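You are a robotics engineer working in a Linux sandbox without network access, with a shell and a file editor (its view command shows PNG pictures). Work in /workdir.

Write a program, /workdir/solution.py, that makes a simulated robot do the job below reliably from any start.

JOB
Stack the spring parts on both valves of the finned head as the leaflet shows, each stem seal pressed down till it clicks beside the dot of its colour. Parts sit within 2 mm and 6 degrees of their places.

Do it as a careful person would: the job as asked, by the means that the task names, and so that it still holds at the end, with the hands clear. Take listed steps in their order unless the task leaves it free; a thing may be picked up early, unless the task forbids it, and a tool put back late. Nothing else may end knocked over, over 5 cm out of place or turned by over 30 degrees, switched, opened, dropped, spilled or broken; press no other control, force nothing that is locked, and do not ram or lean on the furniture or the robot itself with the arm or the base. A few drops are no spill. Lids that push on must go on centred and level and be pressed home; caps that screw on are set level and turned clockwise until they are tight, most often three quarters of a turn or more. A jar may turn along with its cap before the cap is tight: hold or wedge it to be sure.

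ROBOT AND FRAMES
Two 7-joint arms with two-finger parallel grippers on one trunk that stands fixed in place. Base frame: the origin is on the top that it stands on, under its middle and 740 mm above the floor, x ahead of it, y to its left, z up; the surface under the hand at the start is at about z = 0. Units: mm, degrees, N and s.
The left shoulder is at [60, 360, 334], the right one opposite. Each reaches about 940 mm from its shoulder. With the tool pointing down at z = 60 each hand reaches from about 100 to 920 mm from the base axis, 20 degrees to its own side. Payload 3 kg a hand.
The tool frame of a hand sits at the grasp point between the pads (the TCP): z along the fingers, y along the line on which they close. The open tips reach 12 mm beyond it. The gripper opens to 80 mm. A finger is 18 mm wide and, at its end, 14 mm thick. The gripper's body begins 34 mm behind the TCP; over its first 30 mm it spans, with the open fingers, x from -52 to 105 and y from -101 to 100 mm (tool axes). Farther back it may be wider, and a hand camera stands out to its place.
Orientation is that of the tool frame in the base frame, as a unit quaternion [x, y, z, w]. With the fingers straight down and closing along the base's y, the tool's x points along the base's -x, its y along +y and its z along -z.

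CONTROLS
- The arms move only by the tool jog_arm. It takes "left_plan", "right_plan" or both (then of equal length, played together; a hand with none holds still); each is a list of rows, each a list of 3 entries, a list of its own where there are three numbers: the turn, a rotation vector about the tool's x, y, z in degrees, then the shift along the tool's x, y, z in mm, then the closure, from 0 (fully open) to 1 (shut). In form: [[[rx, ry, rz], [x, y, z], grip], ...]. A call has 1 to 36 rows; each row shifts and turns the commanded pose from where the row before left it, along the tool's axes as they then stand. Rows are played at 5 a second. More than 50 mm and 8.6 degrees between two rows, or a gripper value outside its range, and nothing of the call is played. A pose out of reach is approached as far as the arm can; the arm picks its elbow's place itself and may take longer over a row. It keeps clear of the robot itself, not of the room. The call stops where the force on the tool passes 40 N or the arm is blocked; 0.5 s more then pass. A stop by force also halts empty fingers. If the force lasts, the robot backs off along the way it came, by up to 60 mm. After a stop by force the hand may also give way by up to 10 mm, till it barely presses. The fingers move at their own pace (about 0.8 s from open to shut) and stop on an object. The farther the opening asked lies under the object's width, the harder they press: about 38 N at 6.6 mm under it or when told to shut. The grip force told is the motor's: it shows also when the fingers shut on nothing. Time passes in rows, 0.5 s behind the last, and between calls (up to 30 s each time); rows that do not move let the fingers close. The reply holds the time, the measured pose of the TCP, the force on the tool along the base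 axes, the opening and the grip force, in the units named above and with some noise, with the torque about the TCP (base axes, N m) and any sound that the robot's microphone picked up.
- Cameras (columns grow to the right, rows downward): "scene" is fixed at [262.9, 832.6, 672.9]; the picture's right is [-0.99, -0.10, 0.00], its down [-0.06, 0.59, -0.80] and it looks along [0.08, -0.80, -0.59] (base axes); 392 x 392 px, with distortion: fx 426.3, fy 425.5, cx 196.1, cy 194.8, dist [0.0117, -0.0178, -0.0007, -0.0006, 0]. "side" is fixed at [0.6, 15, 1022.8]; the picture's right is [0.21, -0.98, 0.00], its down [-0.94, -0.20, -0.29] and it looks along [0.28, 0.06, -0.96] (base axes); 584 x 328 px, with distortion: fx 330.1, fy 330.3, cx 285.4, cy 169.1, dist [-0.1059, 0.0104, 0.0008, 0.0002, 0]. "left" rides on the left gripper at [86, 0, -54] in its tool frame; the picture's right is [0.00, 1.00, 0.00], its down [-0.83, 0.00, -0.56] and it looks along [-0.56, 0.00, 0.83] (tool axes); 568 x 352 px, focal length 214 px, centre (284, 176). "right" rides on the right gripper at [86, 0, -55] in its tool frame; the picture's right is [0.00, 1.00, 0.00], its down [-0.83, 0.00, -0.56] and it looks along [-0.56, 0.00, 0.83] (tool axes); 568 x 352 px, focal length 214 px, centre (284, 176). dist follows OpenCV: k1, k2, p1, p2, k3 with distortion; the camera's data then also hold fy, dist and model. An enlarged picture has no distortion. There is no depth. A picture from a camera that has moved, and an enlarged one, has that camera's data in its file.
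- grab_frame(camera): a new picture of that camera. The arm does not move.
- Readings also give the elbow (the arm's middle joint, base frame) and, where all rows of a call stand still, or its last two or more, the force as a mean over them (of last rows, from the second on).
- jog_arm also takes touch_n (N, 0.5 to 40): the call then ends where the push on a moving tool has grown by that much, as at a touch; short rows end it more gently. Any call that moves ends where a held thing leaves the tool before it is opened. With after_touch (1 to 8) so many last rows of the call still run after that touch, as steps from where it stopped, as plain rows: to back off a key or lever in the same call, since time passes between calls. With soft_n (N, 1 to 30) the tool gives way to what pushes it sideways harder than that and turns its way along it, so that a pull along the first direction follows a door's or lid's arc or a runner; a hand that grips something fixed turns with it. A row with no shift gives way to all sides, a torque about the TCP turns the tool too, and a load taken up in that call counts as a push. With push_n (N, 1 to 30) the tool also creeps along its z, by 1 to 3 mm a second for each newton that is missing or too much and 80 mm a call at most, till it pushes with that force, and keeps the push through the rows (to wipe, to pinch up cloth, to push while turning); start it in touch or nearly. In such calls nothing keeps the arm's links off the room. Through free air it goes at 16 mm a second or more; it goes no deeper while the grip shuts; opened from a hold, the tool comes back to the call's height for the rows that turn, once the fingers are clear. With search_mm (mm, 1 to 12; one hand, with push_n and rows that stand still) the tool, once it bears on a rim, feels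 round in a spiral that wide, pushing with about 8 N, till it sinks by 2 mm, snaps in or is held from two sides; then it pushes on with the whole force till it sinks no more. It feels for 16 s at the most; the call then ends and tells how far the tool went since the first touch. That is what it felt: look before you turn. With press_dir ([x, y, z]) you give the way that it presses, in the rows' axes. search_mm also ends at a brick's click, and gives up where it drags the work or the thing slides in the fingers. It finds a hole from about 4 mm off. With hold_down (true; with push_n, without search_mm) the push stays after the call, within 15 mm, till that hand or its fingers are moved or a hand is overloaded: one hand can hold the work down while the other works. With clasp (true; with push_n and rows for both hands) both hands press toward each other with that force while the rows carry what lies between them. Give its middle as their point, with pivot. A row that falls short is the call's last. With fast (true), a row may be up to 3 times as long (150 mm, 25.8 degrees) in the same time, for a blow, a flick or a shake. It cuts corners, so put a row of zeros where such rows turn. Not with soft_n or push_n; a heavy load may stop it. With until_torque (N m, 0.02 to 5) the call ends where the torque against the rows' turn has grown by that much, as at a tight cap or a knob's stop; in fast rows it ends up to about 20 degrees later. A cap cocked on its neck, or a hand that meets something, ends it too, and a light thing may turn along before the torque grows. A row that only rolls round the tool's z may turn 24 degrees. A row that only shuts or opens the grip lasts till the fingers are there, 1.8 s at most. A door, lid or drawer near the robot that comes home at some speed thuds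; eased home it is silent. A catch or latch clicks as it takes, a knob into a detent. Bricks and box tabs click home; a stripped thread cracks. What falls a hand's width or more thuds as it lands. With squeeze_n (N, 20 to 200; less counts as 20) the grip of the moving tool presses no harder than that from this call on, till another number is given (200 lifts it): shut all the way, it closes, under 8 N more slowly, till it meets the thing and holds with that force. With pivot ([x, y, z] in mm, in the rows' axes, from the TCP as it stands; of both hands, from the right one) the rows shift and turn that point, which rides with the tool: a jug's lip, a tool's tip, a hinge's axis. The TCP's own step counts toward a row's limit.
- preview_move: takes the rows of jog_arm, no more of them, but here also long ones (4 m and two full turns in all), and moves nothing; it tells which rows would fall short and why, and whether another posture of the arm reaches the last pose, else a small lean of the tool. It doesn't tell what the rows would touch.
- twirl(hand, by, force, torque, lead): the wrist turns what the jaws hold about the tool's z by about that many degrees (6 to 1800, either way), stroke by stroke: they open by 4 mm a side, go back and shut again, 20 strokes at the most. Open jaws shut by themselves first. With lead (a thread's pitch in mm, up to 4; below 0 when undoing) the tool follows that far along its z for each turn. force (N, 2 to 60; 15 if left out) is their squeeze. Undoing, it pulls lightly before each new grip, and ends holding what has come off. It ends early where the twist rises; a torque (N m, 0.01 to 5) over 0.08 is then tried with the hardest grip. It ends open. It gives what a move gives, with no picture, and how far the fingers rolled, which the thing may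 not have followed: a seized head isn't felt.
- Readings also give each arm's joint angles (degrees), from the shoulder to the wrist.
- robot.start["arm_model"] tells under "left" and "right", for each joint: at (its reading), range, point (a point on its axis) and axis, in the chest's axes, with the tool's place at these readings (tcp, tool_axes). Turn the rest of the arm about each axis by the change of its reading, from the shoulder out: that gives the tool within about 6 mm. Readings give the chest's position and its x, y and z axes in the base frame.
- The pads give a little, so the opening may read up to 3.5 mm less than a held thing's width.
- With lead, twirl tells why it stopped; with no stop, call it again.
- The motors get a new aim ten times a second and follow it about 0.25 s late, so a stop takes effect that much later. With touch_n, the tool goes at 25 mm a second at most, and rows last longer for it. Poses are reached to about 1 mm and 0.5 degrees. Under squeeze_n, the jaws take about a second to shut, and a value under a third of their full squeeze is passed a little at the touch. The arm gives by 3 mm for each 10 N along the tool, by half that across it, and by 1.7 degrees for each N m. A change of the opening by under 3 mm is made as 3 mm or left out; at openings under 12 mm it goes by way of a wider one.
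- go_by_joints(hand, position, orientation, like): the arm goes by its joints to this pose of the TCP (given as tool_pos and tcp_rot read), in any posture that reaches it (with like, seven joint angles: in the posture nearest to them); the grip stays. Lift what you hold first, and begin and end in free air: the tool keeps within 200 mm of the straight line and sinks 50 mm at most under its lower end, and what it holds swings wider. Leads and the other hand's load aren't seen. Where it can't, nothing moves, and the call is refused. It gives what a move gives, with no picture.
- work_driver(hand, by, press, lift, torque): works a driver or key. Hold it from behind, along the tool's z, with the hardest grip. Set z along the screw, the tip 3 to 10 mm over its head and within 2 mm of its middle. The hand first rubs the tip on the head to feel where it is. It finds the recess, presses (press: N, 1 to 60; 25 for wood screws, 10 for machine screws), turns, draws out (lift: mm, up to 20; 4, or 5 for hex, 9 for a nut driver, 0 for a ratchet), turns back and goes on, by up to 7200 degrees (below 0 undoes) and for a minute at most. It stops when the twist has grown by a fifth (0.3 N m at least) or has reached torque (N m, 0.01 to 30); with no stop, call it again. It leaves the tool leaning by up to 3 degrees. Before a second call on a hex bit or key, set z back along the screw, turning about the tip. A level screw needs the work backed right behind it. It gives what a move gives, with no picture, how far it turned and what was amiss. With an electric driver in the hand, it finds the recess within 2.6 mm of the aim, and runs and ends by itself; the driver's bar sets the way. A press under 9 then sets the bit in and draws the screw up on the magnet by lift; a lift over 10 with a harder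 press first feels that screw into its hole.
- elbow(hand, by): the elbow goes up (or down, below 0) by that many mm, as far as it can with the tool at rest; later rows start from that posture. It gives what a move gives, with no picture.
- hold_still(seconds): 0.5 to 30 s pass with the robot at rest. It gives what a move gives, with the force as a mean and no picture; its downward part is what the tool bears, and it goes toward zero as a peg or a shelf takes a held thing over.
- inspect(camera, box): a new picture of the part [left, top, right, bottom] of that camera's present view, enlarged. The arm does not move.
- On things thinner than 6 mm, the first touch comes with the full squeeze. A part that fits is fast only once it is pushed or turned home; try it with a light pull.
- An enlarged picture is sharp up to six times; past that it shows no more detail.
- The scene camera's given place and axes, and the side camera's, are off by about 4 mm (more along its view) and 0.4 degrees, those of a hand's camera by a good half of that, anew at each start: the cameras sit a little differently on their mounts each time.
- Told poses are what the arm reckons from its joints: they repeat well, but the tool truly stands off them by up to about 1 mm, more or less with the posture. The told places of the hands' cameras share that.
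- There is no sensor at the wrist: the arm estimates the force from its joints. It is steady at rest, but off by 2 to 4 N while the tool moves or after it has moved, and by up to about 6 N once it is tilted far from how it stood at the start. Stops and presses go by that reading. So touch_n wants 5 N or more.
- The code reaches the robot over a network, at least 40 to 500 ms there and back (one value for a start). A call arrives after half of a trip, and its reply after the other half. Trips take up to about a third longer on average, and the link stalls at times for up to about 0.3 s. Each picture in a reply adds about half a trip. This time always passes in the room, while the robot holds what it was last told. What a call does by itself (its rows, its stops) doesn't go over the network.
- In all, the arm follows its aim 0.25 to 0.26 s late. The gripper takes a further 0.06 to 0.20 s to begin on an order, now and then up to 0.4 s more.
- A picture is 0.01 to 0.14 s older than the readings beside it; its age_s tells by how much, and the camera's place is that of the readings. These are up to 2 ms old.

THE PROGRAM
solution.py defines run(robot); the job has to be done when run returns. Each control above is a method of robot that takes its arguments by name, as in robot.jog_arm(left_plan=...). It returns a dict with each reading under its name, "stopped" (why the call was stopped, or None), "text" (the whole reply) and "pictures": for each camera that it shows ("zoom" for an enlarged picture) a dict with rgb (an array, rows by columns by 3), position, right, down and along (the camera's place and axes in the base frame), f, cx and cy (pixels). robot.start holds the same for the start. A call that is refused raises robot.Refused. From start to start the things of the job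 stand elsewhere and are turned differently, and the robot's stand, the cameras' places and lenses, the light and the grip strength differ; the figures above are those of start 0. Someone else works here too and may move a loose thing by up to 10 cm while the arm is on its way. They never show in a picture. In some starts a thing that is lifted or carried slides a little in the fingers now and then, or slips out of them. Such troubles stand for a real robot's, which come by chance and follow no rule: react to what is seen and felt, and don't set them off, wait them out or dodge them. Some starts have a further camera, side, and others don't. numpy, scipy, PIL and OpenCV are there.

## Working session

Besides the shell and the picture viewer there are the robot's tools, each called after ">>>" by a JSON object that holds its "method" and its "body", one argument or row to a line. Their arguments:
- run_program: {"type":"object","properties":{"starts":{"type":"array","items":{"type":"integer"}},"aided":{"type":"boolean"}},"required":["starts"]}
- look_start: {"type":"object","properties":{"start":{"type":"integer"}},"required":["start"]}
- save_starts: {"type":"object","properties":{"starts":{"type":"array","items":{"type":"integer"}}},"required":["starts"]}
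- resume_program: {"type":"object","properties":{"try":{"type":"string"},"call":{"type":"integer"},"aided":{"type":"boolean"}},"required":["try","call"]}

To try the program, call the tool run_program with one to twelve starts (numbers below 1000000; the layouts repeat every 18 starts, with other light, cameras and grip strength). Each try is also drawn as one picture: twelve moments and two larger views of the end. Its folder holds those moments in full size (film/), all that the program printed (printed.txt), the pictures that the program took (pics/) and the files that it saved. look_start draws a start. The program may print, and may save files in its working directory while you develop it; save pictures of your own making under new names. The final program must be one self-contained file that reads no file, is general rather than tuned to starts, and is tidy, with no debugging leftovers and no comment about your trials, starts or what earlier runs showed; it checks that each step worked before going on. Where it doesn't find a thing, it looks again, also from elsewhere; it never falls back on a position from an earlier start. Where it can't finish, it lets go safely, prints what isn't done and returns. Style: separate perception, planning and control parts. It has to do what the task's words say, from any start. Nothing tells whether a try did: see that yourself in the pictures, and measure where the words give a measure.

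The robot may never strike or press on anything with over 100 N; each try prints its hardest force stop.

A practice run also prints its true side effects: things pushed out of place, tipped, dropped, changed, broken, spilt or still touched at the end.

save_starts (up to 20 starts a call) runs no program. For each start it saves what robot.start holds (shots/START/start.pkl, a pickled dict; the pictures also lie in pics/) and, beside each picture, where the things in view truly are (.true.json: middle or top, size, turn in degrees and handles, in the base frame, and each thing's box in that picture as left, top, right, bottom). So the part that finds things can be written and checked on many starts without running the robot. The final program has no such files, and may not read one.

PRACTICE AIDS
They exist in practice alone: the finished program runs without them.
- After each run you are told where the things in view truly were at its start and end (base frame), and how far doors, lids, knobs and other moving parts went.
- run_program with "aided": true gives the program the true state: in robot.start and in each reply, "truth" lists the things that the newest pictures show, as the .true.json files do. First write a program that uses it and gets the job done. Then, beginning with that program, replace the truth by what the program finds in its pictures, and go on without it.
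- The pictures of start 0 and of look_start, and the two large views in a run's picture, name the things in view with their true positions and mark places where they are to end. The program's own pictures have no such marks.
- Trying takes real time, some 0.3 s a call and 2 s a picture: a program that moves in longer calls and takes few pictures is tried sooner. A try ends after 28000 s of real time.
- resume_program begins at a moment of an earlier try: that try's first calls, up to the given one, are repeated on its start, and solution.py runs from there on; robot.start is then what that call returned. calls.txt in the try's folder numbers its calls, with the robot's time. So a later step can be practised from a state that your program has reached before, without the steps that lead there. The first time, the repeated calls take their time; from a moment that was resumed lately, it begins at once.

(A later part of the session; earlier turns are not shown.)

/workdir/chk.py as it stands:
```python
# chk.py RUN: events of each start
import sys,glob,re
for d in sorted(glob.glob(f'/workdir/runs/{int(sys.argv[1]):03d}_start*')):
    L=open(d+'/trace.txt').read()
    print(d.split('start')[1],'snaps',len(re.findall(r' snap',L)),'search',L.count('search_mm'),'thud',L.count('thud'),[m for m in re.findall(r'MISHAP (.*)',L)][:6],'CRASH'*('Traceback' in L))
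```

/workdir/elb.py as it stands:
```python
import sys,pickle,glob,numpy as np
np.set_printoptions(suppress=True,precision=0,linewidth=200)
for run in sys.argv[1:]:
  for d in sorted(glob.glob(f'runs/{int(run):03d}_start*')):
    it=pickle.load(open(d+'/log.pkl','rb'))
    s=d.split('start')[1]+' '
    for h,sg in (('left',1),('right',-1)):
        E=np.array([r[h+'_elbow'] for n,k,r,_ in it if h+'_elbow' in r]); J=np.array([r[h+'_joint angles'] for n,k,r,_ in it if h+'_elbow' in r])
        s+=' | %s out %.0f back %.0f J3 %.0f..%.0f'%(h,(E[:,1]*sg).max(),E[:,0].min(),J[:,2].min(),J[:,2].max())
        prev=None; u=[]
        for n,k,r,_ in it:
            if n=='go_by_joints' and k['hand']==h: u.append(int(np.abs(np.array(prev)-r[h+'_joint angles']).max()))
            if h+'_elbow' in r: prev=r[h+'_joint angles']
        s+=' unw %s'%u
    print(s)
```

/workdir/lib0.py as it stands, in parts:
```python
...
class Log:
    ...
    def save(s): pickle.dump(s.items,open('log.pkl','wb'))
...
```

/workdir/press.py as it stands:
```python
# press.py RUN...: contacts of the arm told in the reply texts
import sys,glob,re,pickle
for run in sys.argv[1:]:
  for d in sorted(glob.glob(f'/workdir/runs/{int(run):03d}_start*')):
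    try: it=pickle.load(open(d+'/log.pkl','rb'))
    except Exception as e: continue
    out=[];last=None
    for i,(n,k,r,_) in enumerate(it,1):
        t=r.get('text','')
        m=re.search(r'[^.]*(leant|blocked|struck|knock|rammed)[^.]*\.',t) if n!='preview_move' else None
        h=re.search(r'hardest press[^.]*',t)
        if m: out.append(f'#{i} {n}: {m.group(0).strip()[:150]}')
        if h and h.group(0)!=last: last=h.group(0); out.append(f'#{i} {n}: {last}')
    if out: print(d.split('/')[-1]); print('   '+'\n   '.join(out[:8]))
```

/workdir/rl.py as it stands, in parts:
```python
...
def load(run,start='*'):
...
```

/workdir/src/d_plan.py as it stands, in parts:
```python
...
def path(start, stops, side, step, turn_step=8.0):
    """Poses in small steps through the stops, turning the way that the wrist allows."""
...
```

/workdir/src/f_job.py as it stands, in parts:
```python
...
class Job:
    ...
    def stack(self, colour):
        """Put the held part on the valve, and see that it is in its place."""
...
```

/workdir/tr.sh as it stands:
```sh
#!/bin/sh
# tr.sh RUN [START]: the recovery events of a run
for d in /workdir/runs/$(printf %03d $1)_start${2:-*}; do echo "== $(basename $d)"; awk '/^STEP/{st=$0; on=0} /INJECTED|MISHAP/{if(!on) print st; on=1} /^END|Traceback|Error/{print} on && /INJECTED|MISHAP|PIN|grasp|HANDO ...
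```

>>> {"method": "run_program", "body": {
  "starts": [135,117,107,108,109,110,114,124,133,131]
}}

```text
start 135: the program ran to its end; ended at 570 s after 489 calls; force stops 1, the hardest at 40 N; side effects: none; picture: runs/041_start135/film.png
truly, at the start (base frame, mm): finned head middle [171.0, -98.0, 54.0], turned -166.0 degrees; spring seat middle [222.0, 55.0, 16.0], turned -90.0 degrees; inner spring middle [225.0, -312.0, 23.0], turned -101.0 degrees; outer spring middle [212.0, -381.0, 25.0], turned -101.0 degrees; spring retainer middle [222.0, 165.0, 16.0], turned -90.0 degrees; spring seat middle [278.0, 55.0, 16.0], turned -90.0 degrees; inner spring middle [280.0, -323.0, 23.0], turned -101.0 degrees; outer spring middle [267.0, -392.0, 25.0], turned -101.0 degrees; spring retainer middle [278.0, 165.0, 16.0], turned -90.0 degrees; red stem seal middle [278.0, 110.0, 11.0], turned -90.0 degrees; spring leaflet middle [541.0, -98.0, 133.0], turned -86.0 degrees; seal tray middle [250.0, 110.0, 9.0], turned -90.0 degrees; spring tray middle [246.0, -352.0, 8.0], turned -101.0 degrees
truly, at the end (base frame, mm): finned head middle [171.0, -98.0, 54.0], turned -166.0 degrees; spring seat middle [143.0, -106.0, 61.0], turned -150.0 degrees; inner spring middle [143.0, -106.0, 81.0], turned -148.0 degrees; outer spring middle [144.0, -106.0, 81.0], turned 1.0 degrees; spring retainer middle [143.0, -106.0, 99.0], turned -89.0 degrees; spring seat middle [199.0, -91.0, 61.0], turned -74.0 degrees; inner spring middle [199.0, -91.0, 81.0], turned -132.0 degrees; outer spring middle [199.0, -91.0, 81.0], turned -145.0 degrees; spring retainer middle [199.0, -91.0, 99.0], turned -90.0 degrees; green stem seal middle [199.0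, -91.0, 71.0], turned -90.0 degrees; red stem seal middle [143.0, -106.0, 71.0], turned -91.0 degrees; spring leaflet middle [541.0, -98.0, 133.0], turned -86.0 degrees; seal tray middle [250.0, 110.0, 9.0], turned -90.0 degrees

start 117: the program ran to its end; ended at 677 s after 490 calls; force stops 1, the hardest at 42 N; side effects: none; picture: runs/041_start117/film.png
truly, at the start (base frame, mm): finned head middle [171.0, -98.0, 54.0], turned -166.0 degrees; spring seat middle [222.0, 55.0, 16.0], turned -90.0 degrees; inner spring middle [225.0, -312.0, 23.0], turned -101.0 degrees; outer spring middle [212.0, -381.0, 25.0], turned -101.0 degrees; spring retainer middle [222.0, 165.0, 16.0], turned -90.0 degrees; spring seat middle [278.0, 55.0, 16.0], turned -90.0 degrees; inner spring middle [280.0, -323.0, 23.0], turned -101.0 degrees; outer spring middle [267.0, -392.0, 25.0], turned -101.0 degrees; spring retainer middle [278.0, 165.0, 16.0], turned -90.0 degrees; green stem seal middle [222.0, 110.0, 11.0], turned -90.0 degrees; red stem seal middle [278.0, 110.0, 11.0], turned -90.0 degrees; spring leaflet middle [541.0, -98.0, 133.0], turned -86.0 degrees; seal tray middle [250.0, 110.0, 9.0], turned -90.0 degrees; spring tray middle [246.0, -352.0, 8.0], turned -101.0 degrees
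truly, at the end (base frame, mm): finned head middle [172.0, -99.0, 54.0], turned -166.0 degrees; spring seat middle [144.0, -106.0, 61.0], turned -120.0 degrees; inner spring middle [144.0, -105.0, 81.0], turned -148.0 degrees; outer spring middle [144.0, -106.0, 81.0], turned 3.0 degrees; spring retainer middle [144.0, -106.0, 99.0], turned -90.0 degrees; spring seat middle [200.0, -92.0, 61.0], turned -75.0 degrees; inner spring middle [200.0, -92.0, 81.0], turned -131.0 degrees; outer spring middle [200.0, -92.0, 81.0], turned -145.0 degrees; spring retainer middle [200.0, -91.0, 99.0], turned -90.0 degrees; green stem seal middle [200.0, -91.0, 71.0], turned -90.0 degrees; red stem seal middle [144.0, -106.0, 71.0], turned -91.0 degrees; spring leaflet middle [541.0, -98.0, 133.0], turned -86.0 degrees; seal tray middle [250.0, 110.0, 9.0], turned -90.0 degrees

start 107: the program ran to its end; ended at 905 s after 585 calls; force stops 0; side effects: none; picture: runs/041_start107/film.png
truly, at the start (base frame, mm): finned head middle [263.0, -110.0, 54.0], turned 152.0 degrees; spring seat middle [222.0, 55.0, 16.0], turned -90.0 degrees; inner spring middle [238.0, -325.0, 23.0], turned -68.0 degrees; outer spring middle [264.0, -390.0, 25.0], turned -68.0 degrees; spring retainer middle [222.0, 165.0, 16.0], turned -90.0 degrees; spring seat middle [278.0, 55.0, 16.0], turned -90.0 degrees; inner spring middle [290.0, -304.0, 23.0], turned -68.0 degrees; outer spring middle [316.0, -369.0, 25.0], turned -68.0 degrees; spring retainer middle [278.0, 165.0, 16.0], turned -90.0 degrees; green stem seal middle [222.0, 110.0, 11.0], turned -90.0 degrees; red stem seal middle [278.0, 110.0, 11.0], turned -90.0 degrees; spring leaflet middle [495.0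, -97.0, 133.0], turned -87.0 degrees; spring tray middle [277.0, -347.0, 8.0], turned -68.0 degrees; seal tray middle [250.0, 110.0, 9.0], turned -90.0 degrees
truly, at the end (base frame, mm): finned head middle [262.0, -111.0, 54.0], turned 152.0 degrees; spring seat middle [288.0, -124.0, 61.0], turned -140.0 degrees; inner spring middle [288.0, -124.0, 81.0], turned -99.0 degrees; outer spring middle [288.0, -125.0, 81.0], turned -23.0 degrees; spring retainer middle [288.0, -124.0, 99.0], turned -90.0 degrees; spring seat middle [237.0, -97.0, 61.0], turned -104.0 degrees; inner spring middle [237.0, -97.0, 81.0], turned -68.0 degrees; outer spring middle [237.0, -97.0, 81.0], turned -99.0 degrees; spring retainer middle [237.0, -97.0, 99.0], turned -90.0 degrees; green stem seal middle [288.0, -124.0, 71.0], turned -103.0 degrees; red stem seal middle [237.0, -97.0, 71.0], turned -83.0 degrees; spring leaflet middle [495.0, -97.0, 133.0], turned -87.0 degrees; seal tray middle [250.0, 108.0, 9.0], turned -90.0 degrees
Looking again: the spring seat isn't seen in its place
Looking again: the left hand was stopped on its way
Looking again: the left hand was stopped on its way
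Looking again: the left hand was stopped on its way
Looking again: the left hand was stopped on its way

start 108: the program ran to its end; ended at 619 s after 401 calls; force stops 0; side effects: none; picture: runs/041_start108/film.png
truly, at the start (base frame, mm): finned head middle [193.0, 26.0, 54.0], turned 162.0 degrees; spring seat middle [222.0, 205.0, 16.0], turned -90.0 degrees; inner spring middle [229.0, -141.0, 23.0], turned -98.0 degrees; outer spring middle [220.0, -210.0, 25.0], turned -98.0 degrees; spring retainer middle [222.0, 315.0, 16.0], turned -90.0 degrees; spring seat middle [278.0, 205.0, 16.0], turned -90.0 degrees; inner spring middle [285.0, -149.0, 23.0], turned -98.0 degrees; outer spring middle [275.0, -218.0, 25.0], turned -98.0 degrees; spring retainer middle [278.0, 315.0, 16.0], turned -90.0 degrees; green stem seal middle [222.0, 260.0, 11.0], turned -90.0 degrees; red stem seal middle [278.0, 260.0, 11.0], turned -90.0 degrees; spring leaflet middle [516.0, 94.0, 133.0], turned -73.0 degrees; seal tray middle [250.0, 260.0, 9.0], turned -90.0 degrees; spring tray middle [252.0, -179.0, 8.0], turned -98.0 degrees
truly, at the end (base frame, mm): finned head middle [192.0, 26.0, 54.0], turned 162.0 degrees; spring seat middle [164.0, 35.0, 61.0], turned -105.0 degrees; inner spring middle [164.0, 34.0, 81.0], turned -67.0 degrees; outer spring middle [165.0, 34.0, 81.0], turned -37.0 degrees; spring retainer middle [165.0, 34.0, 99.0], turned -76.0 degrees; spring seat middle [219.0, 17.0, 61.0], turned -105.0 degrees; inner spring middle [220.0, 17.0, 81.0], turned -69.0 degrees; outer spring middle [219.0, 17.0, 81.0], turned -143.0 degrees; spring retainer middle [219.0, 17.0, 99.0], turned -93.0 degrees; green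 stem seal middle [220.0, 17.0, 71.0], turned -76.0 degrees; red stem seal middle [165.0, 34.0, 71.0], turned -90.0 degrees; spring leaflet middle [516.0, 94.0, 133.0], turned -73.0 degrees; spring tray middle [252.0, -179.0, 8.0], turned -98.0 degrees; seal tray middle [250.0, 260.0, 9.0], turned -90.0 degrees

start 109: the program ran to its end; ended at 610 s after 396 calls; force stops 0; side effects: none; picture: runs/041_start109/film.png
truly, at the start (base frame, mm): finned head middle [283.0, -3.0, 54.0], turned 54.0 degrees; spring seat middle [272.0, 155.0, 16.0], turned -90.0 degrees; inner spring middle [259.0, -225.0, 23.0], turned -93.0 degrees; outer spring middle [255.0, -295.0, 25.0], turned -93.0 degrees; spring retainer middle [272.0, 265.0, 16.0], turned -90.0 degrees; spring seat middle [328.0, 155.0, 16.0], turned -90.0 degrees; inner spring middle [315.0, -228.0, 23.0], turned -93.0 degrees; outer spring middle [311.0, -298.0, 25.0], turned -93.0 degrees; spring retainer middle [328.0, 265.0, 16.0], turned -90.0 degrees; green stem seal middle [272.0, 210.0, 11.0], turned -90.0 degrees; red stem seal middle [328.0, 210.0, 11.0], turned -90.0 degrees; spring leaflet middle [556.0, -33.0, 133.0], turned -75.0 degrees; spring tray middle [285.0, -262.0, 8.0], turned -93.0 degrees
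truly, at the end (base frame, mm): finned head middle [283.0, -3.0, 54.0], turned 54.0 degrees; spring seat middle [300.0, 21.0, 61.0], turned -30.0 degrees; inner spring middle [300.0, 21.0, 81.0], turned -92.0 degrees; outer spring middle [300.0, 21.0, 81.0], turned -63.0 degrees; spring retainer middle [300.0, 21.0, 99.0], turned -104.0 degrees; spring seat middle [265.0, -27.0, 61.0], turned -14.0 degrees; inner spring middle [265.0, -27.0, 81.0], turned -63.0 degrees; outer spring middle [265.0, -27.0, 81.0], turned -63.0 degrees; spring retainer middle [265.0, -27.0, 99.0], turned -91.0 degrees; green stem seal middle [266.0, -27.0, 71.0], turned -91.0 degrees; red stem seal middle [299.0, 20.0, 71.0], turned -101.0 degrees; spring leaflet middle [556.0, -33.0, 133.0], turned -75.0 degrees; seal tray middle [300.0, 210.0, 9.0], turned -90.0 degrees; spring tray middle [285.0, -262.0, 8.0], turned -93.0 degrees
Looking again: the right hand was stopped on its way

start 110: the program ran to its end; ended at 541 s after 389 calls; force stops 0; side effects: none; picture: runs/041_start110/film.png
truly, at the start (base frame, mm): finned head middle [314.0, 0.0, 54.0], turned -151.0 degrees; spring seat middle [272.0, 155.0, 16.0], turned -90.0 degrees; inner spring middle [270.0, -237.0, 23.0], turned -80.0 degrees; outer spring middle [282.0, -306.0, 25.0], turned -80.0 degrees; spring retainer middle [272.0, 265.0, 16.0], turned -90.0 degrees; spring seat middle [328.0, 155.0, 16.0], turned -90.0 degrees; inner spring middle [325.0, -227.0, 23.0], turned -80.0 degrees; outer spring middle [337.0, -296.0, 25.0], turned -80.0 degrees; spring retainer middle [328.0, 265.0, 16.0], turned -90.0 degrees; spring leaflet middle [548.0, -49.0, 133.0], turned -88.0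 degrees; seal tray middle [300.0, 210.0, 9.0], turned -90.0 degrees
truly, at the end (base frame, mm): finned head middle [314.0, 1.0, 54.0], turned -152.0 degrees; spring seat middle [339.0, 15.0, 61.0], turned -76.0 degrees; inner spring middle [339.0, 14.0, 81.0], turned -108.0 degrees; outer spring middle [339.0, 14.0, 81.0], turned -125.0 degrees; spring retainer middle [339.0, 14.0, 99.0], turned -90.0 degrees; spring seat middle [288.0, -13.0, 61.0], turned -75.0 degrees; inner spring middle [289.0, -13.0, 81.0], turned -95.0 degrees; outer spring middle [288.0, -13.0, 81.0], turned -79.0 degrees; spring retainer middle [288.0, -13.0, 99.0], turned -90.0 degrees; green stem seal middle [339.0, 14.0, 71.0], turned -91.0 degrees; red stem seal middle [288.0, -13.0, 71.0], turned -75.0 degrees; spring leaflet middle [548.0, -49.0, 133.0], turned -88.0 degrees; seal tray middle [299.0, 207.0, 9.0], turned -90.0 degrees; spring tray middle [303.0, -267.0, 8.0], turned -80.0 degrees

start 114: the program ran to its end; ended at 546 s after 407 calls; force stops 0; side effects: none; picture: runs/041_start114/film.png
truly, at the start (base frame, mm): finned head middle [309.0, -42.0, 54.0], turned 90.0 degrees; spring seat middle [222.0, 105.0, 16.0], turned -90.0 degrees; inner spring middle [229.0, -308.0, 23.0], turned -55.0 degrees; outer spring middle [270.0, -365.0, 25.0], turned -55.0 degrees; spring retainer middle [222.0, 215.0, 16.0], turned -90.0 degrees; spring seat middle [278.0, 105.0, 16.0], turned -90.0 degrees; inner spring middle [275.0, -275.0, 23.0], turned -55.0 degrees; outer spring middle [316.0, -333.0, 25.0], turned -55.0 degrees; spring retainer middle [278.0, 215.0, 16.0], turned -90.0 degrees; green stem seal middle [222.0, 160.0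, 11.0], turned -90.0 degrees; red stem seal middle [278.0, 160.0, 11.0], turned -90.0 degrees; spring leaflet middle [536.0, -36.0, 133.0], turned -100.0 degrees; seal tray middle [250.0, 160.0, 9.0], turned -90.0 degrees; spring tray middle [272.0, -320.0, 8.0], turned -55.0 degrees
truly, at the end (base frame, mm): finned head middle [308.0, -42.0, 54.0], turned 90.0 degrees; spring seat middle [308.0, -71.0, 61.0], turned -150.0 degrees; inner spring middle [308.0, -71.0, 81.0], turned -84.0 degrees; outer spring middle [308.0, -71.0, 81.0], turned -10.0 degrees; spring retainer middle [308.0, -71.0, 99.0], turned -90.0 degrees; spring seat middle [308.0, -13.0, 61.0], turned -120.0 degrees; inner spring middle [308.0, -13.0, 81.0], turned -55.0 degrees; outer spring middle [309.0, -13.0, 81.0], turned -25.0 degrees; spring retainer middle [308.0, -13.0, 99.0], turned -90.0 degrees; green stem seal middle [308.0, -71.0, 71.0], turned -89.0 degrees; red stem seal middle [308.0, -13.0, 71.0], turned -91.0 degrees; spring leaflet middle [536.0, -36.0, 133.0], turned -100.0 degrees; seal tray middle [250.0, 162.0, 9.0], turned -90.0 degrees

start 124: the program ran to its end; ended at 477 s after 394 calls; force stops 0; side effects: none; picture: runs/041_start124/film.png
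truly, at the start (base frame, mm): finned head middle [335.0, -38.0, 54.0], turned -170.0 degrees; spring seat middle [278.0, 148.0, 16.0], turned -80.0 degrees; inner spring middle [275.0, -236.0, 23.0], turned -69.0 degrees; outer spring middle [300.0, -301.0, 25.0], turned -69.0 degrees; spring retainer middle [258.0, 256.0, 16.0], turned -80.0 degrees; spring seat middle [333.0, 158.0, 16.0], turned -80.0 degrees; inner spring middle [327.0, -215.0, 23.0], turned -69.0 degrees; outer spring middle [352.0, -280.0, 25.0], turned -69.0 degrees; spring retainer middle [313.0, 266.0, 16.0], turned -80.0 degrees; green stem seal middle [268.0, 202.0, 11.0], turned -80.0 degrees; red stem seal middle [323.0, 212.0, 11.0], turned -80.0 degrees; spring leaflet middle [572.0, 51.0, 133.0], turned -89.0 degrees; seal tray middle [296.0, 207.0, 9.0], turned -80.0 degrees; spring tray middle [313.0, -258.0, 8.0], turned -69.0 degrees
truly, at the end (base frame, mm): finned head middle [335.0, -38.0, 54.0], turned -169.0 degrees; spring seat middle [306.0, -44.0, 61.0], turned -79.0 degrees; inner spring middle [363.0, -33.0, 81.0], turned -37.0 degrees; outer spring middle [363.0, -34.0, 81.0], turned -113.0 degrees; spring retainer middle [306.0, -44.0, 99.0], turned -79.0 degrees; spring seat middle [363.0, -33.0, 61.0], turned -78.0 degrees; inner spring middle [306.0, -44.0, 81.0], turned -38.0 degrees; outer spring middle [306.0, -44.0, 81.0], turned -8.0 degrees; spring retainer middle [363.0, -33.0, 99.0], turned -78.0 degrees; green stem seal middle [363.0, -33.0, 71.0], turned -81.0 degrees; red stem seal middle [306.0, -44.0, 71.0], turned -79.0 degrees; spring leaflet middle [572.0, 51.0, 133.0], turned -89.0 degrees; seal tray middle [296.0, 208.0, 9.0], turned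 -80.0 degrees; spring tray middle [313.0, -258.0, 8.0], turned -69.0 degrees

start 133: the program ran to its end; ended at 502 s after 402 calls; force stops 0; side effects: none; picture: runs/041_start133/film.png
truly, at the start (base frame, mm): finned head middle [282.0, -105.0, 54.0], turned 3.0 degrees; spring seat middle [272.0, 55.0, 16.0], turned -90.0 degrees; inner spring middle [260.0, -274.0, 23.0], turned -94.0 degrees; outer spring middle [255.0, -344.0, 25.0], turned -94.0 degrees; spring retainer middle [272.0, 165.0, 16.0], turned -90.0 degrees; spring seat middle [328.0, 55.0, 16.0], turned -90.0 degrees; inner spring middle [316.0, -278.0, 23.0], turned -94.0 degrees; outer spring middle [311.0, -348.0, 25.0], turned -94.0 degrees; spring retainer middle [328.0, 165.0, 16.0], turned -90.0 degrees; green stem seal middle [272.0, 110.0, 11.0], turned -90.0 degrees; red stem seal middle [328.0, 110.0, 11.0], turned -90.0 degrees; spring leaflet middle [521.0, -174.0, 133.0], turned -83.0 degrees; spring tray middle [286.0, -311.0, 8.0], turned -94.0 degrees; seal tray middle [300.0, 110.0, 9.0], turned -90.0 degrees
truly, at the end (base frame, mm): finned head middle [282.0, -105.0, 54.0], turned 3.0 degrees; spring seat middle [311.0, -103.0, 61.0], turned -134.0 degrees; inner spring middle [311.0, -103.0, 81.0], turned -94.0 degrees; outer spring middle [310.0, -103.0, 81.0], turned -94.0 degrees; spring retainer middle [311.0, -103.0, 99.0], turned -89.0 degrees; spring seat middle [253.0, -106.0, 61.0], turned -46.0 degrees; inner spring middle [253.0, -106.0, 81.0], turned -95.0 degrees; outer spring middle [253.0, -106.0, 81.0], turned -95.0 degrees; spring retainer middle [253.0, -106.0, 99.0], turned -94.0 degrees; green stem seal middle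 [253.0, -106.0, 71.0], turned -89.0 degrees; red stem seal middle [311.0, -103.0, 71.0], turned -90.0 degrees; seal tray middle [301.0, 110.0, 9.0], turned -90.0 degrees; spring leaflet middle [521.0, -174.0, 133.0], turned -83.0 degrees

start 131: the program ran to its end; ended at 546 s after 419 calls; force stops 0; side effects: none; picture: runs/041_start131/film.png
truly, at the start (base frame, mm): finned head middle [310.0, 2.0, 54.0], turned 107.0 degrees; spring seat middle [272.0, 155.0, 16.0], turned -90.0 degrees; inner spring middle [247.0, -188.0, 23.0], turned -87.0 degrees; outer spring middle [251.0, -258.0, 25.0], turned -87.0 degrees; spring retainer middle [272.0, 265.0, 16.0], turned -90.0 degrees; spring seat middle [328.0, 155.0, 16.0], turned -90.0 degrees; inner spring middle [303.0, -185.0, 23.0], turned -87.0 degrees; outer spring middle [307.0, -255.0, 25.0], turned -87.0 degrees; spring retainer middle [328.0, 265.0, 16.0], turned -90.0 degrees; green stem seal middle [272.0, 210.0, 11.0], turned -90.0 degrees; red stem seal middle [328.0, 210.0, 11.0], turned -90.0 degrees; spring leaflet middle [565.0, -86.0, 133.0], turned -92.0 degrees; seal tray middle [300.0, 210.0, 9.0], turned -90.0 degrees; spring tray middle [277.0, -222.0, 8.0], turned -87.0 degrees
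truly, at the end (base frame, mm): finned head middle [310.0, 2.0, 54.0], turned 107.0 degrees; spring seat middle [319.0, -26.0, 61.0], turned -75.0 degrees; inner spring middle [319.0, -26.0, 81.0], turned -89.0 degrees; outer spring middle [319.0, -26.0, 81.0], turned -44.0 degrees; spring retainer middle [319.0, -26.0, 99.0], turned -89.0 degrees; spring seat middle [302.0, 29.0, 61.0], turned -159.0 degrees; inner spring middle [302.0, 30.0, 81.0], turned -90.0 degrees; outer spring middle [302.0, 29.0, 81.0], turned -150.0 degrees; spring retainer middle [302.0, 29.0, 99.0], turned -90.0 degrees; green stem seal middle [319.0, -26.0, 71.0], turned -92.0 degrees; spring leaflet middle [565.0, -86.0, 133.0], turned -92.0 degrees; seal tray middle [300.0, 208.0, 9.0], turned -90.0 degrees; spring tray middle [278.0, -223.0, 8.0], turned -87.0 degrees
Looking again: the outer spring slipped out of the fingers
```

```bash
cd /workdir && python press.py 41; python elb.py 41; python chk.py 41; grep -h -i unw runs/041*/trace.txt; ./tr.sh 41 107 | head -70; ./tr.sh 41 109 | head -20
```

```text
107  | left out 461 back -60 J3 -34..84 unw [] | right out 537 back -129 J3 -35..51 unw []
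108  | left out 494 back -133 J3 -40..56 unw [] | right out 406 back -39 J3 -18..106 unw []
109  | left out 425 back -40 J3 -24..33 unw [] | right out 385 back -42 J3 -9..40 unw []
110  | left out 423 back -39 J3 -24..32 unw [] | right out 442 back -13 J3 -29..33 unw []
114  | left out 504 back -44 J3 -42..80 unw [] | right out 402 back -56 J3 -8..48 unw []
117  | left out 462 back -49 J3 -34..65 unw [] | right out 568 back -207 J3 -57..161 unw [0, 0, 0]
124  | left out 535 back -35 J3 -38..26 unw [] | right out 438 back -14 J3 -28..28 unw []
131  | left out 420 back -41 J3 -21..36 unw [] | right out 378 back -35 J3 -9..43 unw []
133  | left out 452 back -28 J3 -31..32 unw [] | right out 474 back -98 J3 -24..32 unw []
135  | left out 524 back -3 J3 -36..157 unw [0] | right out 571 back -213 J3 -57..158 unw [0, 0, 0]
107 snaps 2 search 0 thud 0 ["#138 the spring seat isn't seen in its place", '#378 the left hand was stopped on its way', '#395 the left hand was stopped on its way', '#447 the left hand was stopped on its way', '#463 the left hand was stopped on its way'] 
108 snaps 2 search 0 thud 0 [] 
109 snaps 2 search 0 thud 0 ['#150 the right hand was stopped on its way'] 
110 snaps 2 search 0 thud 0 [] 
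114 snaps 2 search 0 thud 0 [] 
117 snaps 2 search 0 thud 0 [] 
124 snaps 2 search 0 thud 0 [] 
131 snaps 2 search 0 thud 0 ['#278 the outer spring slipped out of the fingers'] 
133 snaps 2 search 0 thud 0 [] 
135 snaps 2 search 0 thud 0 [] 
 UNWIND #226 right [-62.7  33.4 123.8 131.4 -14.7  75.1  71.9]
 unwound #231 [-76.    0.6 130.8 114.9  -0.5  65.4  55.2]
 UNWIND #413 right [-83.8  23.1 140.7 132.5  -2.5  73.   60.8]
 unwound #416 [-78.3   0.7 133.1 115.   -0.7  65.3  55.3]
 UNWIND #487 right [-76.3  25.5 134.6 132.   -6.   73.2  64.1]
 unwound #490 [-69.2   0.8 124.  114.9  -0.8  65.5  55.3]
 UNWIND #226 right [-64.1  32.7 124.8 131.8 -14.   74.6  71.1]
 unwound #231 [-78.9   0.4 133.6 114.7  -0.4  65.8  54.9]
 UNWIND #396 left [-75.   25.9 133.4 131.8  -6.4  73.5  64.6]
 unwound #399 [-67.4   0.6 122.1 114.7  -0.3  65.7  54.8]
 UNWIND #412 right [-84.5  22.7 141.3 132.   -2.   73.3  60.6]
 unwound #415 [-79.2   0.5 133.9 114.7  -0.6  65.9  55. ]
 UNWIND #486 right [-75.9  25.6 134.2 132.   -6.4  73.1  64.5]
 unwound #489 [-70.6   0.7 125.5 114.8  -0.8  65.7  55. ]
== 041_start107
STEP seat green #113 t [157.1]
!! MISHAP #138 the seat isn't seen in its place
 #156 PIN seat OK s 0.54 t 0.25 [ 289.59 -124.99 70.72] lean 16.7 px 5.0
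 grasp #176 left [ 291.37 -123.66 78.4 ] yaw -135 tilt 16 open 12 inhand [0. 0. 8.] slant 1 bite 2.5
 shut #183 29.7 36.4
 #189 held s 0.67 [-0.59 0.84 9.2 ] tilt [-1.04 4.81] kept [-0.59 0.84 9.2 ]
 #194 held s 0.63 [-0.24 -0.31 9.6 ] tilt [-1.03 4.62] kept [-0.24 -0.31 9.6 ]
 #198 left {'touch_n': 14} [289.9, -123.2, 75.6] F [1.0, 0.3, 0.8] w 29.7 35.9 
STEP outer green #373 t [601.0]
!! MISHAP #378 the left hand was stopped on its way
!! MISHAP #395 the left hand was stopped on its way
!! MISHAP #447 the left hand was stopped on its way
!! MISHAP #463 the left hand was stopped on its way
 grasp #484 left [ 266.02 -395.33 37. ] yaw -120 tilt 0 open 12 inhand [ 0. 0. 12.] slant 0 bite 19.0
 shut #490 29.2 36.0
 #501 held s 0.73 [ 0.13 0.41 11.32] tilt [0.25 0. ] kept [ 0.13 0.41 11.32]
 #505 left {'touch_n': 14} [287.3, -124.3, 92.5] F [-0.4, 0.0, 4.5] w 29.2 36.0 
END real 733 s cpu 92 s #585
== 041_start109
STEP red seal red #136 t [190.0]
!! MISHAP #150 the right hand was stopped on its way
 #166 held s 0.43 [ 0.08 -0.34 9.66] tilt [-0.13 0.34] kept [ 0.08 -0.34 9.66]
 #173 right {'touch_n': 14} [299.4, 20.8, 85.1] F [1.9, -0.7, -0.6] w 13.9 29.8  changed by as much as was asked; the c
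 #174 right {'push_n': 25} [299.5, 20.7, 79.5] F [-5.3, -10.4, 26.5] w 13.9 30.1 snap 
END real 580 s cpu 60 s #396
```

```bash
cd /workdir && cat > jt.py <<'E'
import sys,pickle,glob,numpy as np
np.set_printoptions(suppress=True,precision=0,linewidth=200)
d=glob.glob(f'/workdir/runs/{int(sys.argv[1]):03d}_start{sys.argv[2]}')[0]; h=sys.argv[5]
it=pickle.load(open(d+'/log.pkl','rb'))
for i in range(int(sys.argv[3]),int(sys.argv[4])+1):
    n,k,r,_=it[i-1]
    if h+'_elbow' in r: print(i,n,{a:(len(b) if a.endswith('plan') else b) for a,b in k.items() if a in('left_plan','right_plan','touch_n')},r['time'],np.round(r[h+'_tool_pos'],1).tolist(),np.array(r[h+'_joint angles']),np.array(r[h+'_elbow']),(r['stopped'] or '')[:110],[l for l in r['text'].split('\n') if not l.startswith(('left','right','time','chest','stops so'))] if not r['stopped'] else '')
    elif n=='preview_move': print(i,n,r['text'][:150])
E
python jt.py 41 135 222 232 right; python jt.py 41 107 372 400 left; python jt.py 41 109 146 156 right
```

```text
224 preview_move every row is in reach
225 jog_arm {'right_plan': 6} 260.7 [290.0, -0.3, 360.1] [-64.  33. 125. 132. -14.  75.  71.] [ 178. -448.  625.]  []
226 hold_still {} 261.8 [290.1, -0.2, 359.6] [-64.  33. 125. 132. -14.  75.  71.] [ 178. -448.  625.]  []
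227 elbow {} 263.1 [290.2, -0.3, 359.9] [-87.  22. 143. 132.  -1.  73.  60.] [ 112. -414.  652.]  []
228 hold_still {} 264.3 [290.2, -0.4, 360.0] [-87.  22. 143. 132.  -1.  73.  60.] [ 113. -414.  652.]  []
229 jog_arm {'right_plan': 3} 265.4 [380.7, 89.7, 359.4] [-79.   0. 134. 114.  -0.  66.  55.] [ 108. -293.  650.]  []
230 go_by_joints {} 269.8 [379.9, 90.1, 359.8] [-79.   0. 134. 115.  -0.  66.  55.] [ 108. -295.  650.]  []
231 hold_still {} 271.0 [379.9, 90.1, 359.8] [-79.   0. 134. 115.  -0.  66.  55.] [ 108. -295.  650.]  []
232 jog_arm {'right_plan': 3} 272.1 [405.0, -33.5, 394.5] [-86.  22. 135. 125. -16.  71.  57.] [ 123. -420.  649.]  []
374 preview_move left hand would fall short: row 5 (row 5: the arm would meet the other arm; short by 30.0 mm and 3.0 degrees; another posture of the arm reaches the l
375 preview_move every row is in reach
376 jog_arm {'left_plan': 8} 607.9 [345.3, -394.6, 129.7] [ 66.  74.  11.  29. -11.  77. -49.] [178.  56. 342.]  []
377 jog_arm {'left_plan': 3, 'touch_n': 9} 610.9 [300.8, -395.9, 102.6] [ 70.  65.   6.  49.  -6.  66. -46.] [165.  56. 392.]  []
378 hold_still {} 612.4 [300.7, -395.9, 102.5] [ 70.  65.   6.  49.  -6.  66. -46.] [165.  56. 392.]  []
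379 jog_arm {'left_plan': 2} 613.7 [300.3, -395.2, 156.8] [ 67.  61.  10.  50. -10.  70. -44.] [168.  63. 417.]  []
380 preview_move every row is in reach
381 jog_arm {'left_plan': 17} 618.4 [291.0, 0.9, 360.1] [ 54. -17.  -1. 132.  11.  74.  49.] [ 53. 373. 660.]  []
382 hold_still {} 619.9 [291.1, 0.2, 359.9] [ 54. -17.  -1. 132.  11.  74.  49.] [ 54. 372. 660.]  []
383 preview_move every row is in reach
384 jog_arm {'left_plan': 1} 621.3 [289.8, -0.5, 359.9] [ 54. -17.  -1. 132.  11.  74.  49.] [ 53. 372. 660.]  []
385 hold_still {} 622.8 [289.9, -0.5, 359.9] [ 54. -17.  -1. 132.  11.  74.  49.] [ 53. 372. 660.]  []
390 preview_move left hand would fall short: row 7 (row 7: the arm would meet the other arm; short by 44.0 mm and 12.0 degrees; another posture of the arm reaches the 
391 preview_move every row is in reach
392 jog_arm {'left_plan': 17} 633.6 [349.2, -394.2, 132.0] [ 66.  75.  10.  28. -10.  78. -49.] [178.  56. 339.]  []
393 hold_still {} 635.1 [349.3, -393.8, 131.5] [ 66.  75.  10.  28. -10.  78. -49.] [178.  56. 338.]  []
394 jog_arm {'left_plan': 3, 'touch_n': 9} 638.2 [298.7, -395.3, 101.2] [ 69.  65.   8.  50.  -8.  66. -45.] [167.  57. 393.]  []
395 hold_still {} 639.7 [299.0, -395.3, 101.4] [ 68.  65.   8.  50.  -8.  66. -45.] [167.  57. 394.]  []
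396 jog_arm {'left_plan': 2} 641.0 [299.4, -394.7, 156.4] [ 67.  61.  12.  50. -11.  70. -44.] [169.  64. 418.]  []
397 preview_move every row is in reach
398 jog_arm {'left_plan': 17} 645.6 [289.8, 0.6, 360.5] [ 52. -17.   0. 132.  12.  74.  49.] [ 51. 371. 660.]  []
399 hold_still {} 647.1 [290.1, 0.2, 360.4] [ 52. -17.   0. 132.  12.  74.  49.] [ 51. 370. 660.]  []
400 preview_move every row is in reach
146 jog_arm {'right_plan': 2} 209.6 [327.7, 210.3, 20.9] [ 52.  43.  13. 106. -17.  33. -74.] [ 216. -133.  510.]  []
147 hold_still {} 211.0 [327.7, 210.3, 20.9] [ 52.  43.  13. 106. -17.  33. -74.] [ 216. -133.  510.]  []
148 jog_arm {'right_plan': 3} 212.4 [327.6, 210.2, 75.3] [ 50.  36.  16. 108. -15.  37. -75.] [ 206. -153.  541.]  []
149 preview_move every row is in reach
150 jog_arm {'right_plan': 11} 214.9 [311.0, 102.3, 133.2] [ 41.  16.  20. 132. -10.  33. -81.] [ 163. -234.  617.] stopped in row 8 (right hand): the held thing left the tool; the commanded pose is now the measured one 
151 jog_arm {'right_plan': 3} 216.3 [310.9, 102.0, 188.2] [ 39.   9.  22. 132.  -5.  40. -85.] [ 136. -258.  635.]  []
152 preview_move every row is in reach
153 jog_arm {'right_plan': 21} 221.7 [290.1, -0.4, 360.3] [ 29. -18.  22. 131.  18.  76.  43.] [  21. -346.  658.]  []
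154 hold_still {} 223.1 [290.1, -0.2, 360.0] [ 29. -18.  22. 131.  18.  76.  43.] [  22. -346.  658.]  []
155 preview_move every row is in reach
156 jog_arm {'right_plan': 1} 224.5 [290.1, -0.1, 360.2] [ 29. -19.  22. 132.  18.  76.  43.] [  20. -347.  658.]  []
```

```bash
cd /workdir && sed -n '/^STEP spring seat green/,/^STEP red/p' runs/041_start107/trace.txt | cut -c1-170 | head -24; python jt.py 41 107 118 137 left
```

```text
STEP spring seat green #113 t [157.1]
 grasp #117 right [222.21  52.59  23.5 ] yaw 210 tilt 0 open 12 inhand [0. 0. 8.] slant 0 bite 2.5
   #118 fit spring seat OK s 0.77 t 0.25 [222.36  53.4   15.32] lean 0.2 px 7.5
    shut #123 29.9 36.0
 carry yaw 195 w 29.9 inhand [ 0.27 -0.    8.18]
   #128 head OK s 0.88 [ 263.79 -111.55   57.86] 152.06 px 2.8
    #129 held s 0.68 [0.1  0.32 8.31] tilt [-1.94 -0.1 ] kept [0.1  0.32 8.31]
    #133 right {'touch_n': 14} [288.7, -124.6, 76.8] F [0.5, 1.0, -0.5] w 29.9 36.3  the force on the tool changed by as much as was asked; the c
   #137 head OK s 0.88 [ 263.65 -111.7    57.96] 152.04 px 2.8
   #138 fit spring seat OK s 0.67 t 0.28 [ 288.92 -125.49   67.77] lean 169.9 px 6.9
!! MISHAP #138 the spring seat isn't seen in its place
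 survey right #141
   #146 head OK s 0.92 [ 263.8  -112.07   58.02] 152.08 px 2.6
   #147 tray s 0.81 [250.   106.52   0.  ] 90.3 d [ 0.05 -0.83  0.  ]
   #148 tray s 0.58 [ 276.7  -348.41   -0.  ] -68.4 d [ 0.81 -1.14 -0.  ]
 examine spring seat [ 289.41 -125.13   60.36] #148
   #156 PIN spring seat OK s 0.54 t 0.25 [ 289.59 -124.99   70.72] lean 16.7 px 5.0
 survey left #166
   #171 head OK s 0.93 [ 263.16 -110.03   58.02] 151.68 px 2.6
   #172 tray s 0.75 [251.1  109.35   0.  ] 90.0 d [1.1  2.83 0.  ]
   #173 tray s 0.67 [ 276.88 -347.53    0.  ] -68.5 d [0.18 0.88 0.  ]
 grasp #176 left [ 291.37 -123.66   78.4 ] yaw -135 tilt 16 open 12 inhand [0. 0. 8.] slant 1 bite 2.5
   #177 fit spring seat OK s 0.67 t 0.30 [ 289.6  -122.81   70.62] lean 16.1 px 7.6
    shut #183 29.7 36.4
119 jog_arm {'right_plan': 2, 'touch_n': 8} 173.2 [482.1, 399.3, 498.7] [ 37. -30. -32. 118. -15.  88.   9.] [ 10. 453. 643.]  []
120 hold_still {} 174.7 [482.1, 399.3, 498.7] [ 37. -30. -32. 118. -15.  88.   9.] [ 10. 453. 643.]  []
121 jog_arm {'right_plan': 6, 'touch_n': 8} 176.7 [482.1, 399.3, 498.7] [ 37. -30. -32. 118. -15.  88.   9.] [ 10. 453. 643.]  []
122 jog_arm {'right_plan': 2} 178.4 [482.1, 399.3, 498.7] [ 37. -30. -32. 118. -15.  88.   9.] [ 10. 453. 643.]  []
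123 hold_still {} 179.9 [482.1, 399.3, 498.7] [ 37. -30. -32. 118. -15.  88.   9.] [ 10. 453. 643.]  []
124 jog_arm {'right_plan': 3} 181.3 [482.1, 399.3, 498.7] [ 37. -30. -32. 118. -15.  88.   9.] [ 10. 453. 643.]  []
125 preview_move every row is in reach
126 jog_arm {'right_plan': 12} 185.0 [482.1, 399.3, 498.8] [ 37. -30. -32. 118. -15.  88.   9.] [ 10. 453. 643.]  []
127 hold_still {} 186.4 [482.1, 399.3, 498.7] [ 37. -30. -32. 118. -15.  88.   9.] [ 10. 453. 643.]  []
130 jog_arm {'right_plan': 3, 'touch_n': 7} 190.8 [482.2, 399.4, 498.7] [ 39. -30. -33. 118. -16.  88.   9.] [ 11. 457. 642.]  []
131 hold_still {} 192.3 [482.1, 399.4, 498.7] [ 39. -30. -33. 118. -16.  88.   9.] [ 11. 457. 642.]  []
132 jog_arm {'right_plan': 1} 193.3 [482.1, 399.3, 498.7] [ 39. -30. -33. 118. -16.  88.   9.] [ 11. 457. 642.]  []
133 jog_arm {'right_plan': 1, 'touch_n': 14} 195.0 [482.1, 399.4, 498.7] [ 39. -30. -33. 118. -16.  88.   9.] [ 11. 457. 642.] stopped in row 1 (right hand): the force on the tool changed by as much as was asked; the commanded pose now l 
134 jog_arm {'right_plan': 2} 197.0 [482.1, 399.3, 498.7] [ 39. -30. -33. 118. -16.  88.   9.] [ 11. 457. 642.]  []
135 jog_arm {'right_plan': 2} 198.3 [482.2, 399.1, 498.7] [ 39. -30. -33. 118. -16.  88.   9.] [ 11. 457. 642.]  []
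136 hold_still {} 199.8 [482.1, 399.2, 498.7] [ 39. -30. -33. 118. -16.  88.   9.] [ 11. 457. 642.]  []
```

```bash
cd /workdir && grep -A1 "^STEP outer" runs/037_start107/trace.txt; n=$(grep "^STEP outer spring green" runs/037_start107/trace.txt | sed 's/.*#\([0-9]*\).*/\1/'); python jt.py 37 107 $n $((n+8)) left; sed -n '/^STEP outer spring green/,/ grasp/p' runs/041_start107/trace.txt | grep -v "tray s\|head OK\|fit " | cut -c1-150; python jt.py 41 107 440 484 left | grep -v hold_still | cut -c1-170
```

```text
STEP outer spring red #335 t [544.5]
 grasp #339 left [ 317.1 -372.1   37. ] yaw -120 tilt 0 open 12 inhand [ 0.  0. 12.] slant 0 bite 19.2
--
STEP outer spring green #360 t [586.2]
 grasp #364 left [ 264.98 -393.29   37.  ] yaw -120 tilt 0 open 12 inhand [ 0.  0. 12.] slant 0 bite 19.2
361 preview_move every row is in reach
362 jog_arm {'left_plan': 7} 591.8 [264.7, -393.3, 130.6] [ 51.  68.  47.  56. -45.  72. -30.] [211.  79. 402.]  []
363 jog_arm {'left_plan': 2, 'touch_n': 9} 594.6 [265.1, -393.8, 82.6] [ 52.  72.  45.  55. -46.  68. -30.] [210.  73. 378.]  []
364 hold_still {} 596.1 [265.2, -393.8, 82.9] [ 52.  72.  45.  55. -46.  68. -30.] [210.  73. 379.]  []
366 jog_arm {'left_plan': 2, 'touch_n': 8} 599.6 [263.9, -389.9, 40.4] [ 53.  75.  43.  54. -46.  65. -29.] [209.  70. 359.]  []
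367 hold_still {} 601.0 [264.0, -389.8, 40.4] [ 53.  75.  43.  54. -46.  65. -29.] [209.  70. 359.]  []
368 jog_arm {'left_plan': 6, 'touch_n': 8} 603.1 [263.7, -389.9, 37.1] [ 53.  75.  43.  54. -46.  65. -29.] [208.  70. 357.]  []
STEP outer spring green #373 t [601.0]
    previews 2 failed 1
!! MISHAP #378 the left hand was stopped on its way
 survey left #382
    previews 2 failed 1
!! MISHAP #395 the left hand was stopped on its way
 survey left #399
    previews 38 failed 37
!! MISHAP #447 the left hand was stopped on its way
 survey left #451
    previews 2 failed 1
!! MISHAP #463 the left hand was stopped on its way
 survey left #471
    previews 2 failed 1
 grasp #484 left [ 266.02 -395.33   37.  ] yaw -120 tilt 0 open 12 inhand [ 0.  0. 12.] slant 0 bite 19.0
440 preview_move left hand would fall short: row 15 (row 15: the arm would meet the other arm; short by 23.0 mm and 0.0 degrees; another posture of the arm reaches the
441 preview_move left hand would fall short: row 12 (row 12: the arm would meet the other arm; short by 64.0 mm and 0.0 degrees; another posture of the arm reaches the
442 preview_move left hand would fall short: row 14 (row 14: the arm would meet the other arm; short by 22.0 mm and 0.0 degrees; another posture of the arm reaches the
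443 preview_move left hand would fall short: row 8 (row 8: the arm would meet the other arm; short by 38.0 mm and 14.0 degrees; another posture of the arm reaches the 
444 preview_move every row is in reach
445 jog_arm {'left_plan': 23} 675.9 [347.9, -395.6, 133.8] [ 66.  75.  11.  28. -11.  78. -94.] [178.  56. 340.]  []
446 jog_arm {'left_plan': 3, 'touch_n': 9} 679.4 [293.3, -396.6, 99.6] [ 66.  65.  13.  51. -14.  65. -87.] [173.  59. 394.]  []
448 jog_arm {'left_plan': 2} 682.5 [293.3, -396.9, 154.7] [ 64.  61.  19.  51. -17.  70. -86.] [176.  66. 417.]  []
449 preview_move every row is in reach
450 jog_arm {'left_plan': 23} 688.3 [291.3, -0.2, 360.1] [ 41. -17.  10. 132.  14.  75.  46.] [ 38. 359. 660.]  []
452 preview_move every row is in reach
453 jog_arm {'left_plan': 1} 691.2 [290.3, 0.2, 359.9] [ 41. -18.  10. 132.  15.  75.  46.] [ 37. 360. 660.]  []
459 preview_move left hand would fall short: row 7 (row 7: the arm would meet the other arm; short by 42.0 mm and 11.0 degrees; another posture of the arm reaches the 
460 preview_move every row is in reach
461 jog_arm {'left_plan': 17} 702.6 [346.7, -394.7, 132.2] [ 65.  75.  16.  27. -15.  78. -48.] [178.  56. 338.]  []
462 jog_arm {'left_plan': 3, 'touch_n': 9} 706.3 [287.5, -394.9, 94.7] [ 64.  65.  18.  52. -18.  65. -41.] [177.  61. 395.]  []
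464 jog_arm {'left_plan': 2} 709.5 [286.6, -394.9, 149.3] [ 58.  63.  30.  52. -29.  71. -37.] [190.  71. 414.]  []
465 elbow {} 710.7 [286.8, -395.1, 149.4] [ 58.  63.  30.  52. -29.  71. -37.] [190.  71. 413.]  []
467 elbow {} 713.3 [286.8, -395.1, 149.4] [ 58.  63.  30.  52. -29.  71. -37.] [190.  71. 413.]  []
469 preview_move every row is in reach
470 jog_arm {'left_plan': 17} 719.6 [289.6, 0.3, 360.9] [ 22. -20.  28. 131.  20.  77.  41.] [ 11. 338. 656.]  []
472 preview_move every row is in reach
473 jog_arm {'left_plan': 1} 722.5 [290.7, -0.6, 360.0] [ 22. -19.  28. 131.  20.  77.  41.] [ 13. 337. 656.]  []
479 preview_move left hand would fall short: row 7 (row 7: the arm would meet the other arm; short by 43.0 mm and 12.0 degrees; another posture of the arm reaches the 
480 preview_move every row is in reach
481 jog_arm {'left_plan': 17} 733.2 [347.2, -394.7, 133.3] [ 61.  77.  30.  26. -29.  80. -46.] [179.  56. 336.]  []
482 jog_arm {'left_plan': 3, 'touch_n': 9} 737.6 [269.8, -395.7, 84.5] [ 57.  69.  34.  54. -35.  66. -33.] [196.  68. 386.]  []
```

```bash
cd /workdir && python - <<'E'
import pickle,glob,numpy as np
np.set_printoptions(suppress=True,precision=0,linewidth=200)
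for d in sorted(glob.glob('runs/03[789]_start*')+glob.glob('runs/041_start*')):
    it=pickle.load(open(d+'/log.pkl','rb')); s=d[5:]
    for h,sg in (('left',1),('right',-1)):
        L=[(r[h+'_elbow'][1]*sg,i,r[h+'_tool_pos'],r[h+'_joint angles'],r[h+'_elbow']) for i,(n,k,r,_) in enumerate(it,1) if h+'_elbow' in r and (r[h+'_tool_pos'][2]<340 or d[5:8]=='041')]
        m=max(L)
        if m[0]>475: print(s,h,m[1],np.array(m[2]),np.array(m[3]),np.array(m[4]))
E
```

```text
037_start102 right 52 [ 252. -103.  314.] [  54.  -41.   -1.  159.   -1.   62. -121.] [ -25. -479.  626.]
037_start104 left 19 [187.  59. 319.] [  59.  -40.    8.  157.    6.   63. -113.] [-24. 476. 627.]
037_start107 right 52 [ 264. -110.  319.] [  56.  -41.   -5.  158.   -4.   63. -121.] [ -16. -486.  625.]
038_start114 right 393 [307. -71. 213.] [-71.  36. 116. 155. -42.  51. -99.] [ 181. -483.  611.]
038_start117 right 51 [173. -99. 318.] [  67.  -50.   -0.  163.   -0.   67. -108.] [ -14. -535.  599.]
038_start120 right 52 [ 255. -101.  317.] [  54.  -40.   -1.  158.   -0.   62. -121.] [ -23. -476.  628.]
038_start122 left 19 [186.  60. 316.] [  66.  -40.    1.  158.    1.   62. -108.] [  1. 489. 628.]
039_start125 right 51 [ 263. -111.  320.] [  54.  -41.   -3.  158.   -2.   63. -122.] [ -23. -481.  626.]
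039_start135 right 52 [172. -98. 316.] [  66.  -50.    1.  163.    1.   66. -109.] [ -17. -531.  601.]
041_start107 right 55 [ 262. -109.  319.] [  79.  -45.  -26.  157.  -20.   66. -106.] [  64. -537.  608.]
041_start108 left 43 [479. 401. 498.] [ 50. -35. -40. 118. -22.  90.  15.] [ 16. 494. 629.]
041_start114 left 36 [353. 133. 406.] [ 80. -37. -36. 135. -13.  83.  53.] [ 83. 504. 626.]
041_start117 right 54 [173. -99. 318.] [ 90. -53. -22. 162. -19.  70. -92.] [  93. -568.  584.]
041_start124 left 37 [417. 268. 452.] [ 67. -43. -38. 130. -22.  91.  38.] [ 41. 535. 609.]
041_start135 left 401 [430. 154. 430.] [-88.  41. 132. 128. -29.  84.  55.] [125. 524. 609.]
041_start135 right 54 [172. -98. 317.] [ 94. -55. -25. 162. -22.  71. -88.] [ 112. -571.  578.]
```

```bash
cd /workdir && python - <<'E'
import numpy as np,cv2,json,glob,os
from PIL import Image,ImageDraw
tiles=[]
for L in range(18):
    c=[s for s in [L]+list(range(1000,1040)) if s%18==L and os.path.exists(f'shots/{s}/pics/000_side.png')]
    if not c: tiles.append(np.zeros((250,400,3),np.uint8)); continue
    s=c[0]; cam=json.load(open(f'shots/{s}/pics/000_side.json')); im=np.array(Image.open(f'shots/{s}/pics/000_side.png').convert('RGB'))
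    xs,ys=np.meshgrid(np.linspace(800,-200,250),np.linspace(800,-800,400),indexing='ij')
    P=np.stack([xs,ys,0*xs],-1)-cam['position']; R=np.array([cam['right'],cam['down'],cam['along']])
    q=P@R.T; u=q[...,:2]/q[...,2:]; r2=(u**2).sum(-1,keepdims=True); k=cam['dist']; u=u*(1+k[0]*r2+k[1]*r2**2)
    t=cv2.remap(im,(u[...,0]*cam['f']+cam['cx']).astype('f4'),(u[...,1]*cam['fy']+cam['cy']).astype('f4'),cv2.INTER_LINEAR)
    for y in (-600,600): cv2.line(t,(int((800-y)/4),0),(int((800-y)/4),250),(255,0,0),1)
    for x in (0,680): cv2.line(t,(0,int((800-x)/4)),(400,int((800-x)/4)),(255,0,0),1)
    cv2.putText(t,str(L),(5,20),0,0.7,(255,255,0),2); tiles.append(t)
tiles+= [np.zeros((250,400,3),np.uint8)]*2
Image.fromarray(np.vstack([np.hstack(tiles[i:i+4]) for i in range(0,20,4)])).save('/tmp/a.png')
E
```

```text
(no output)
```

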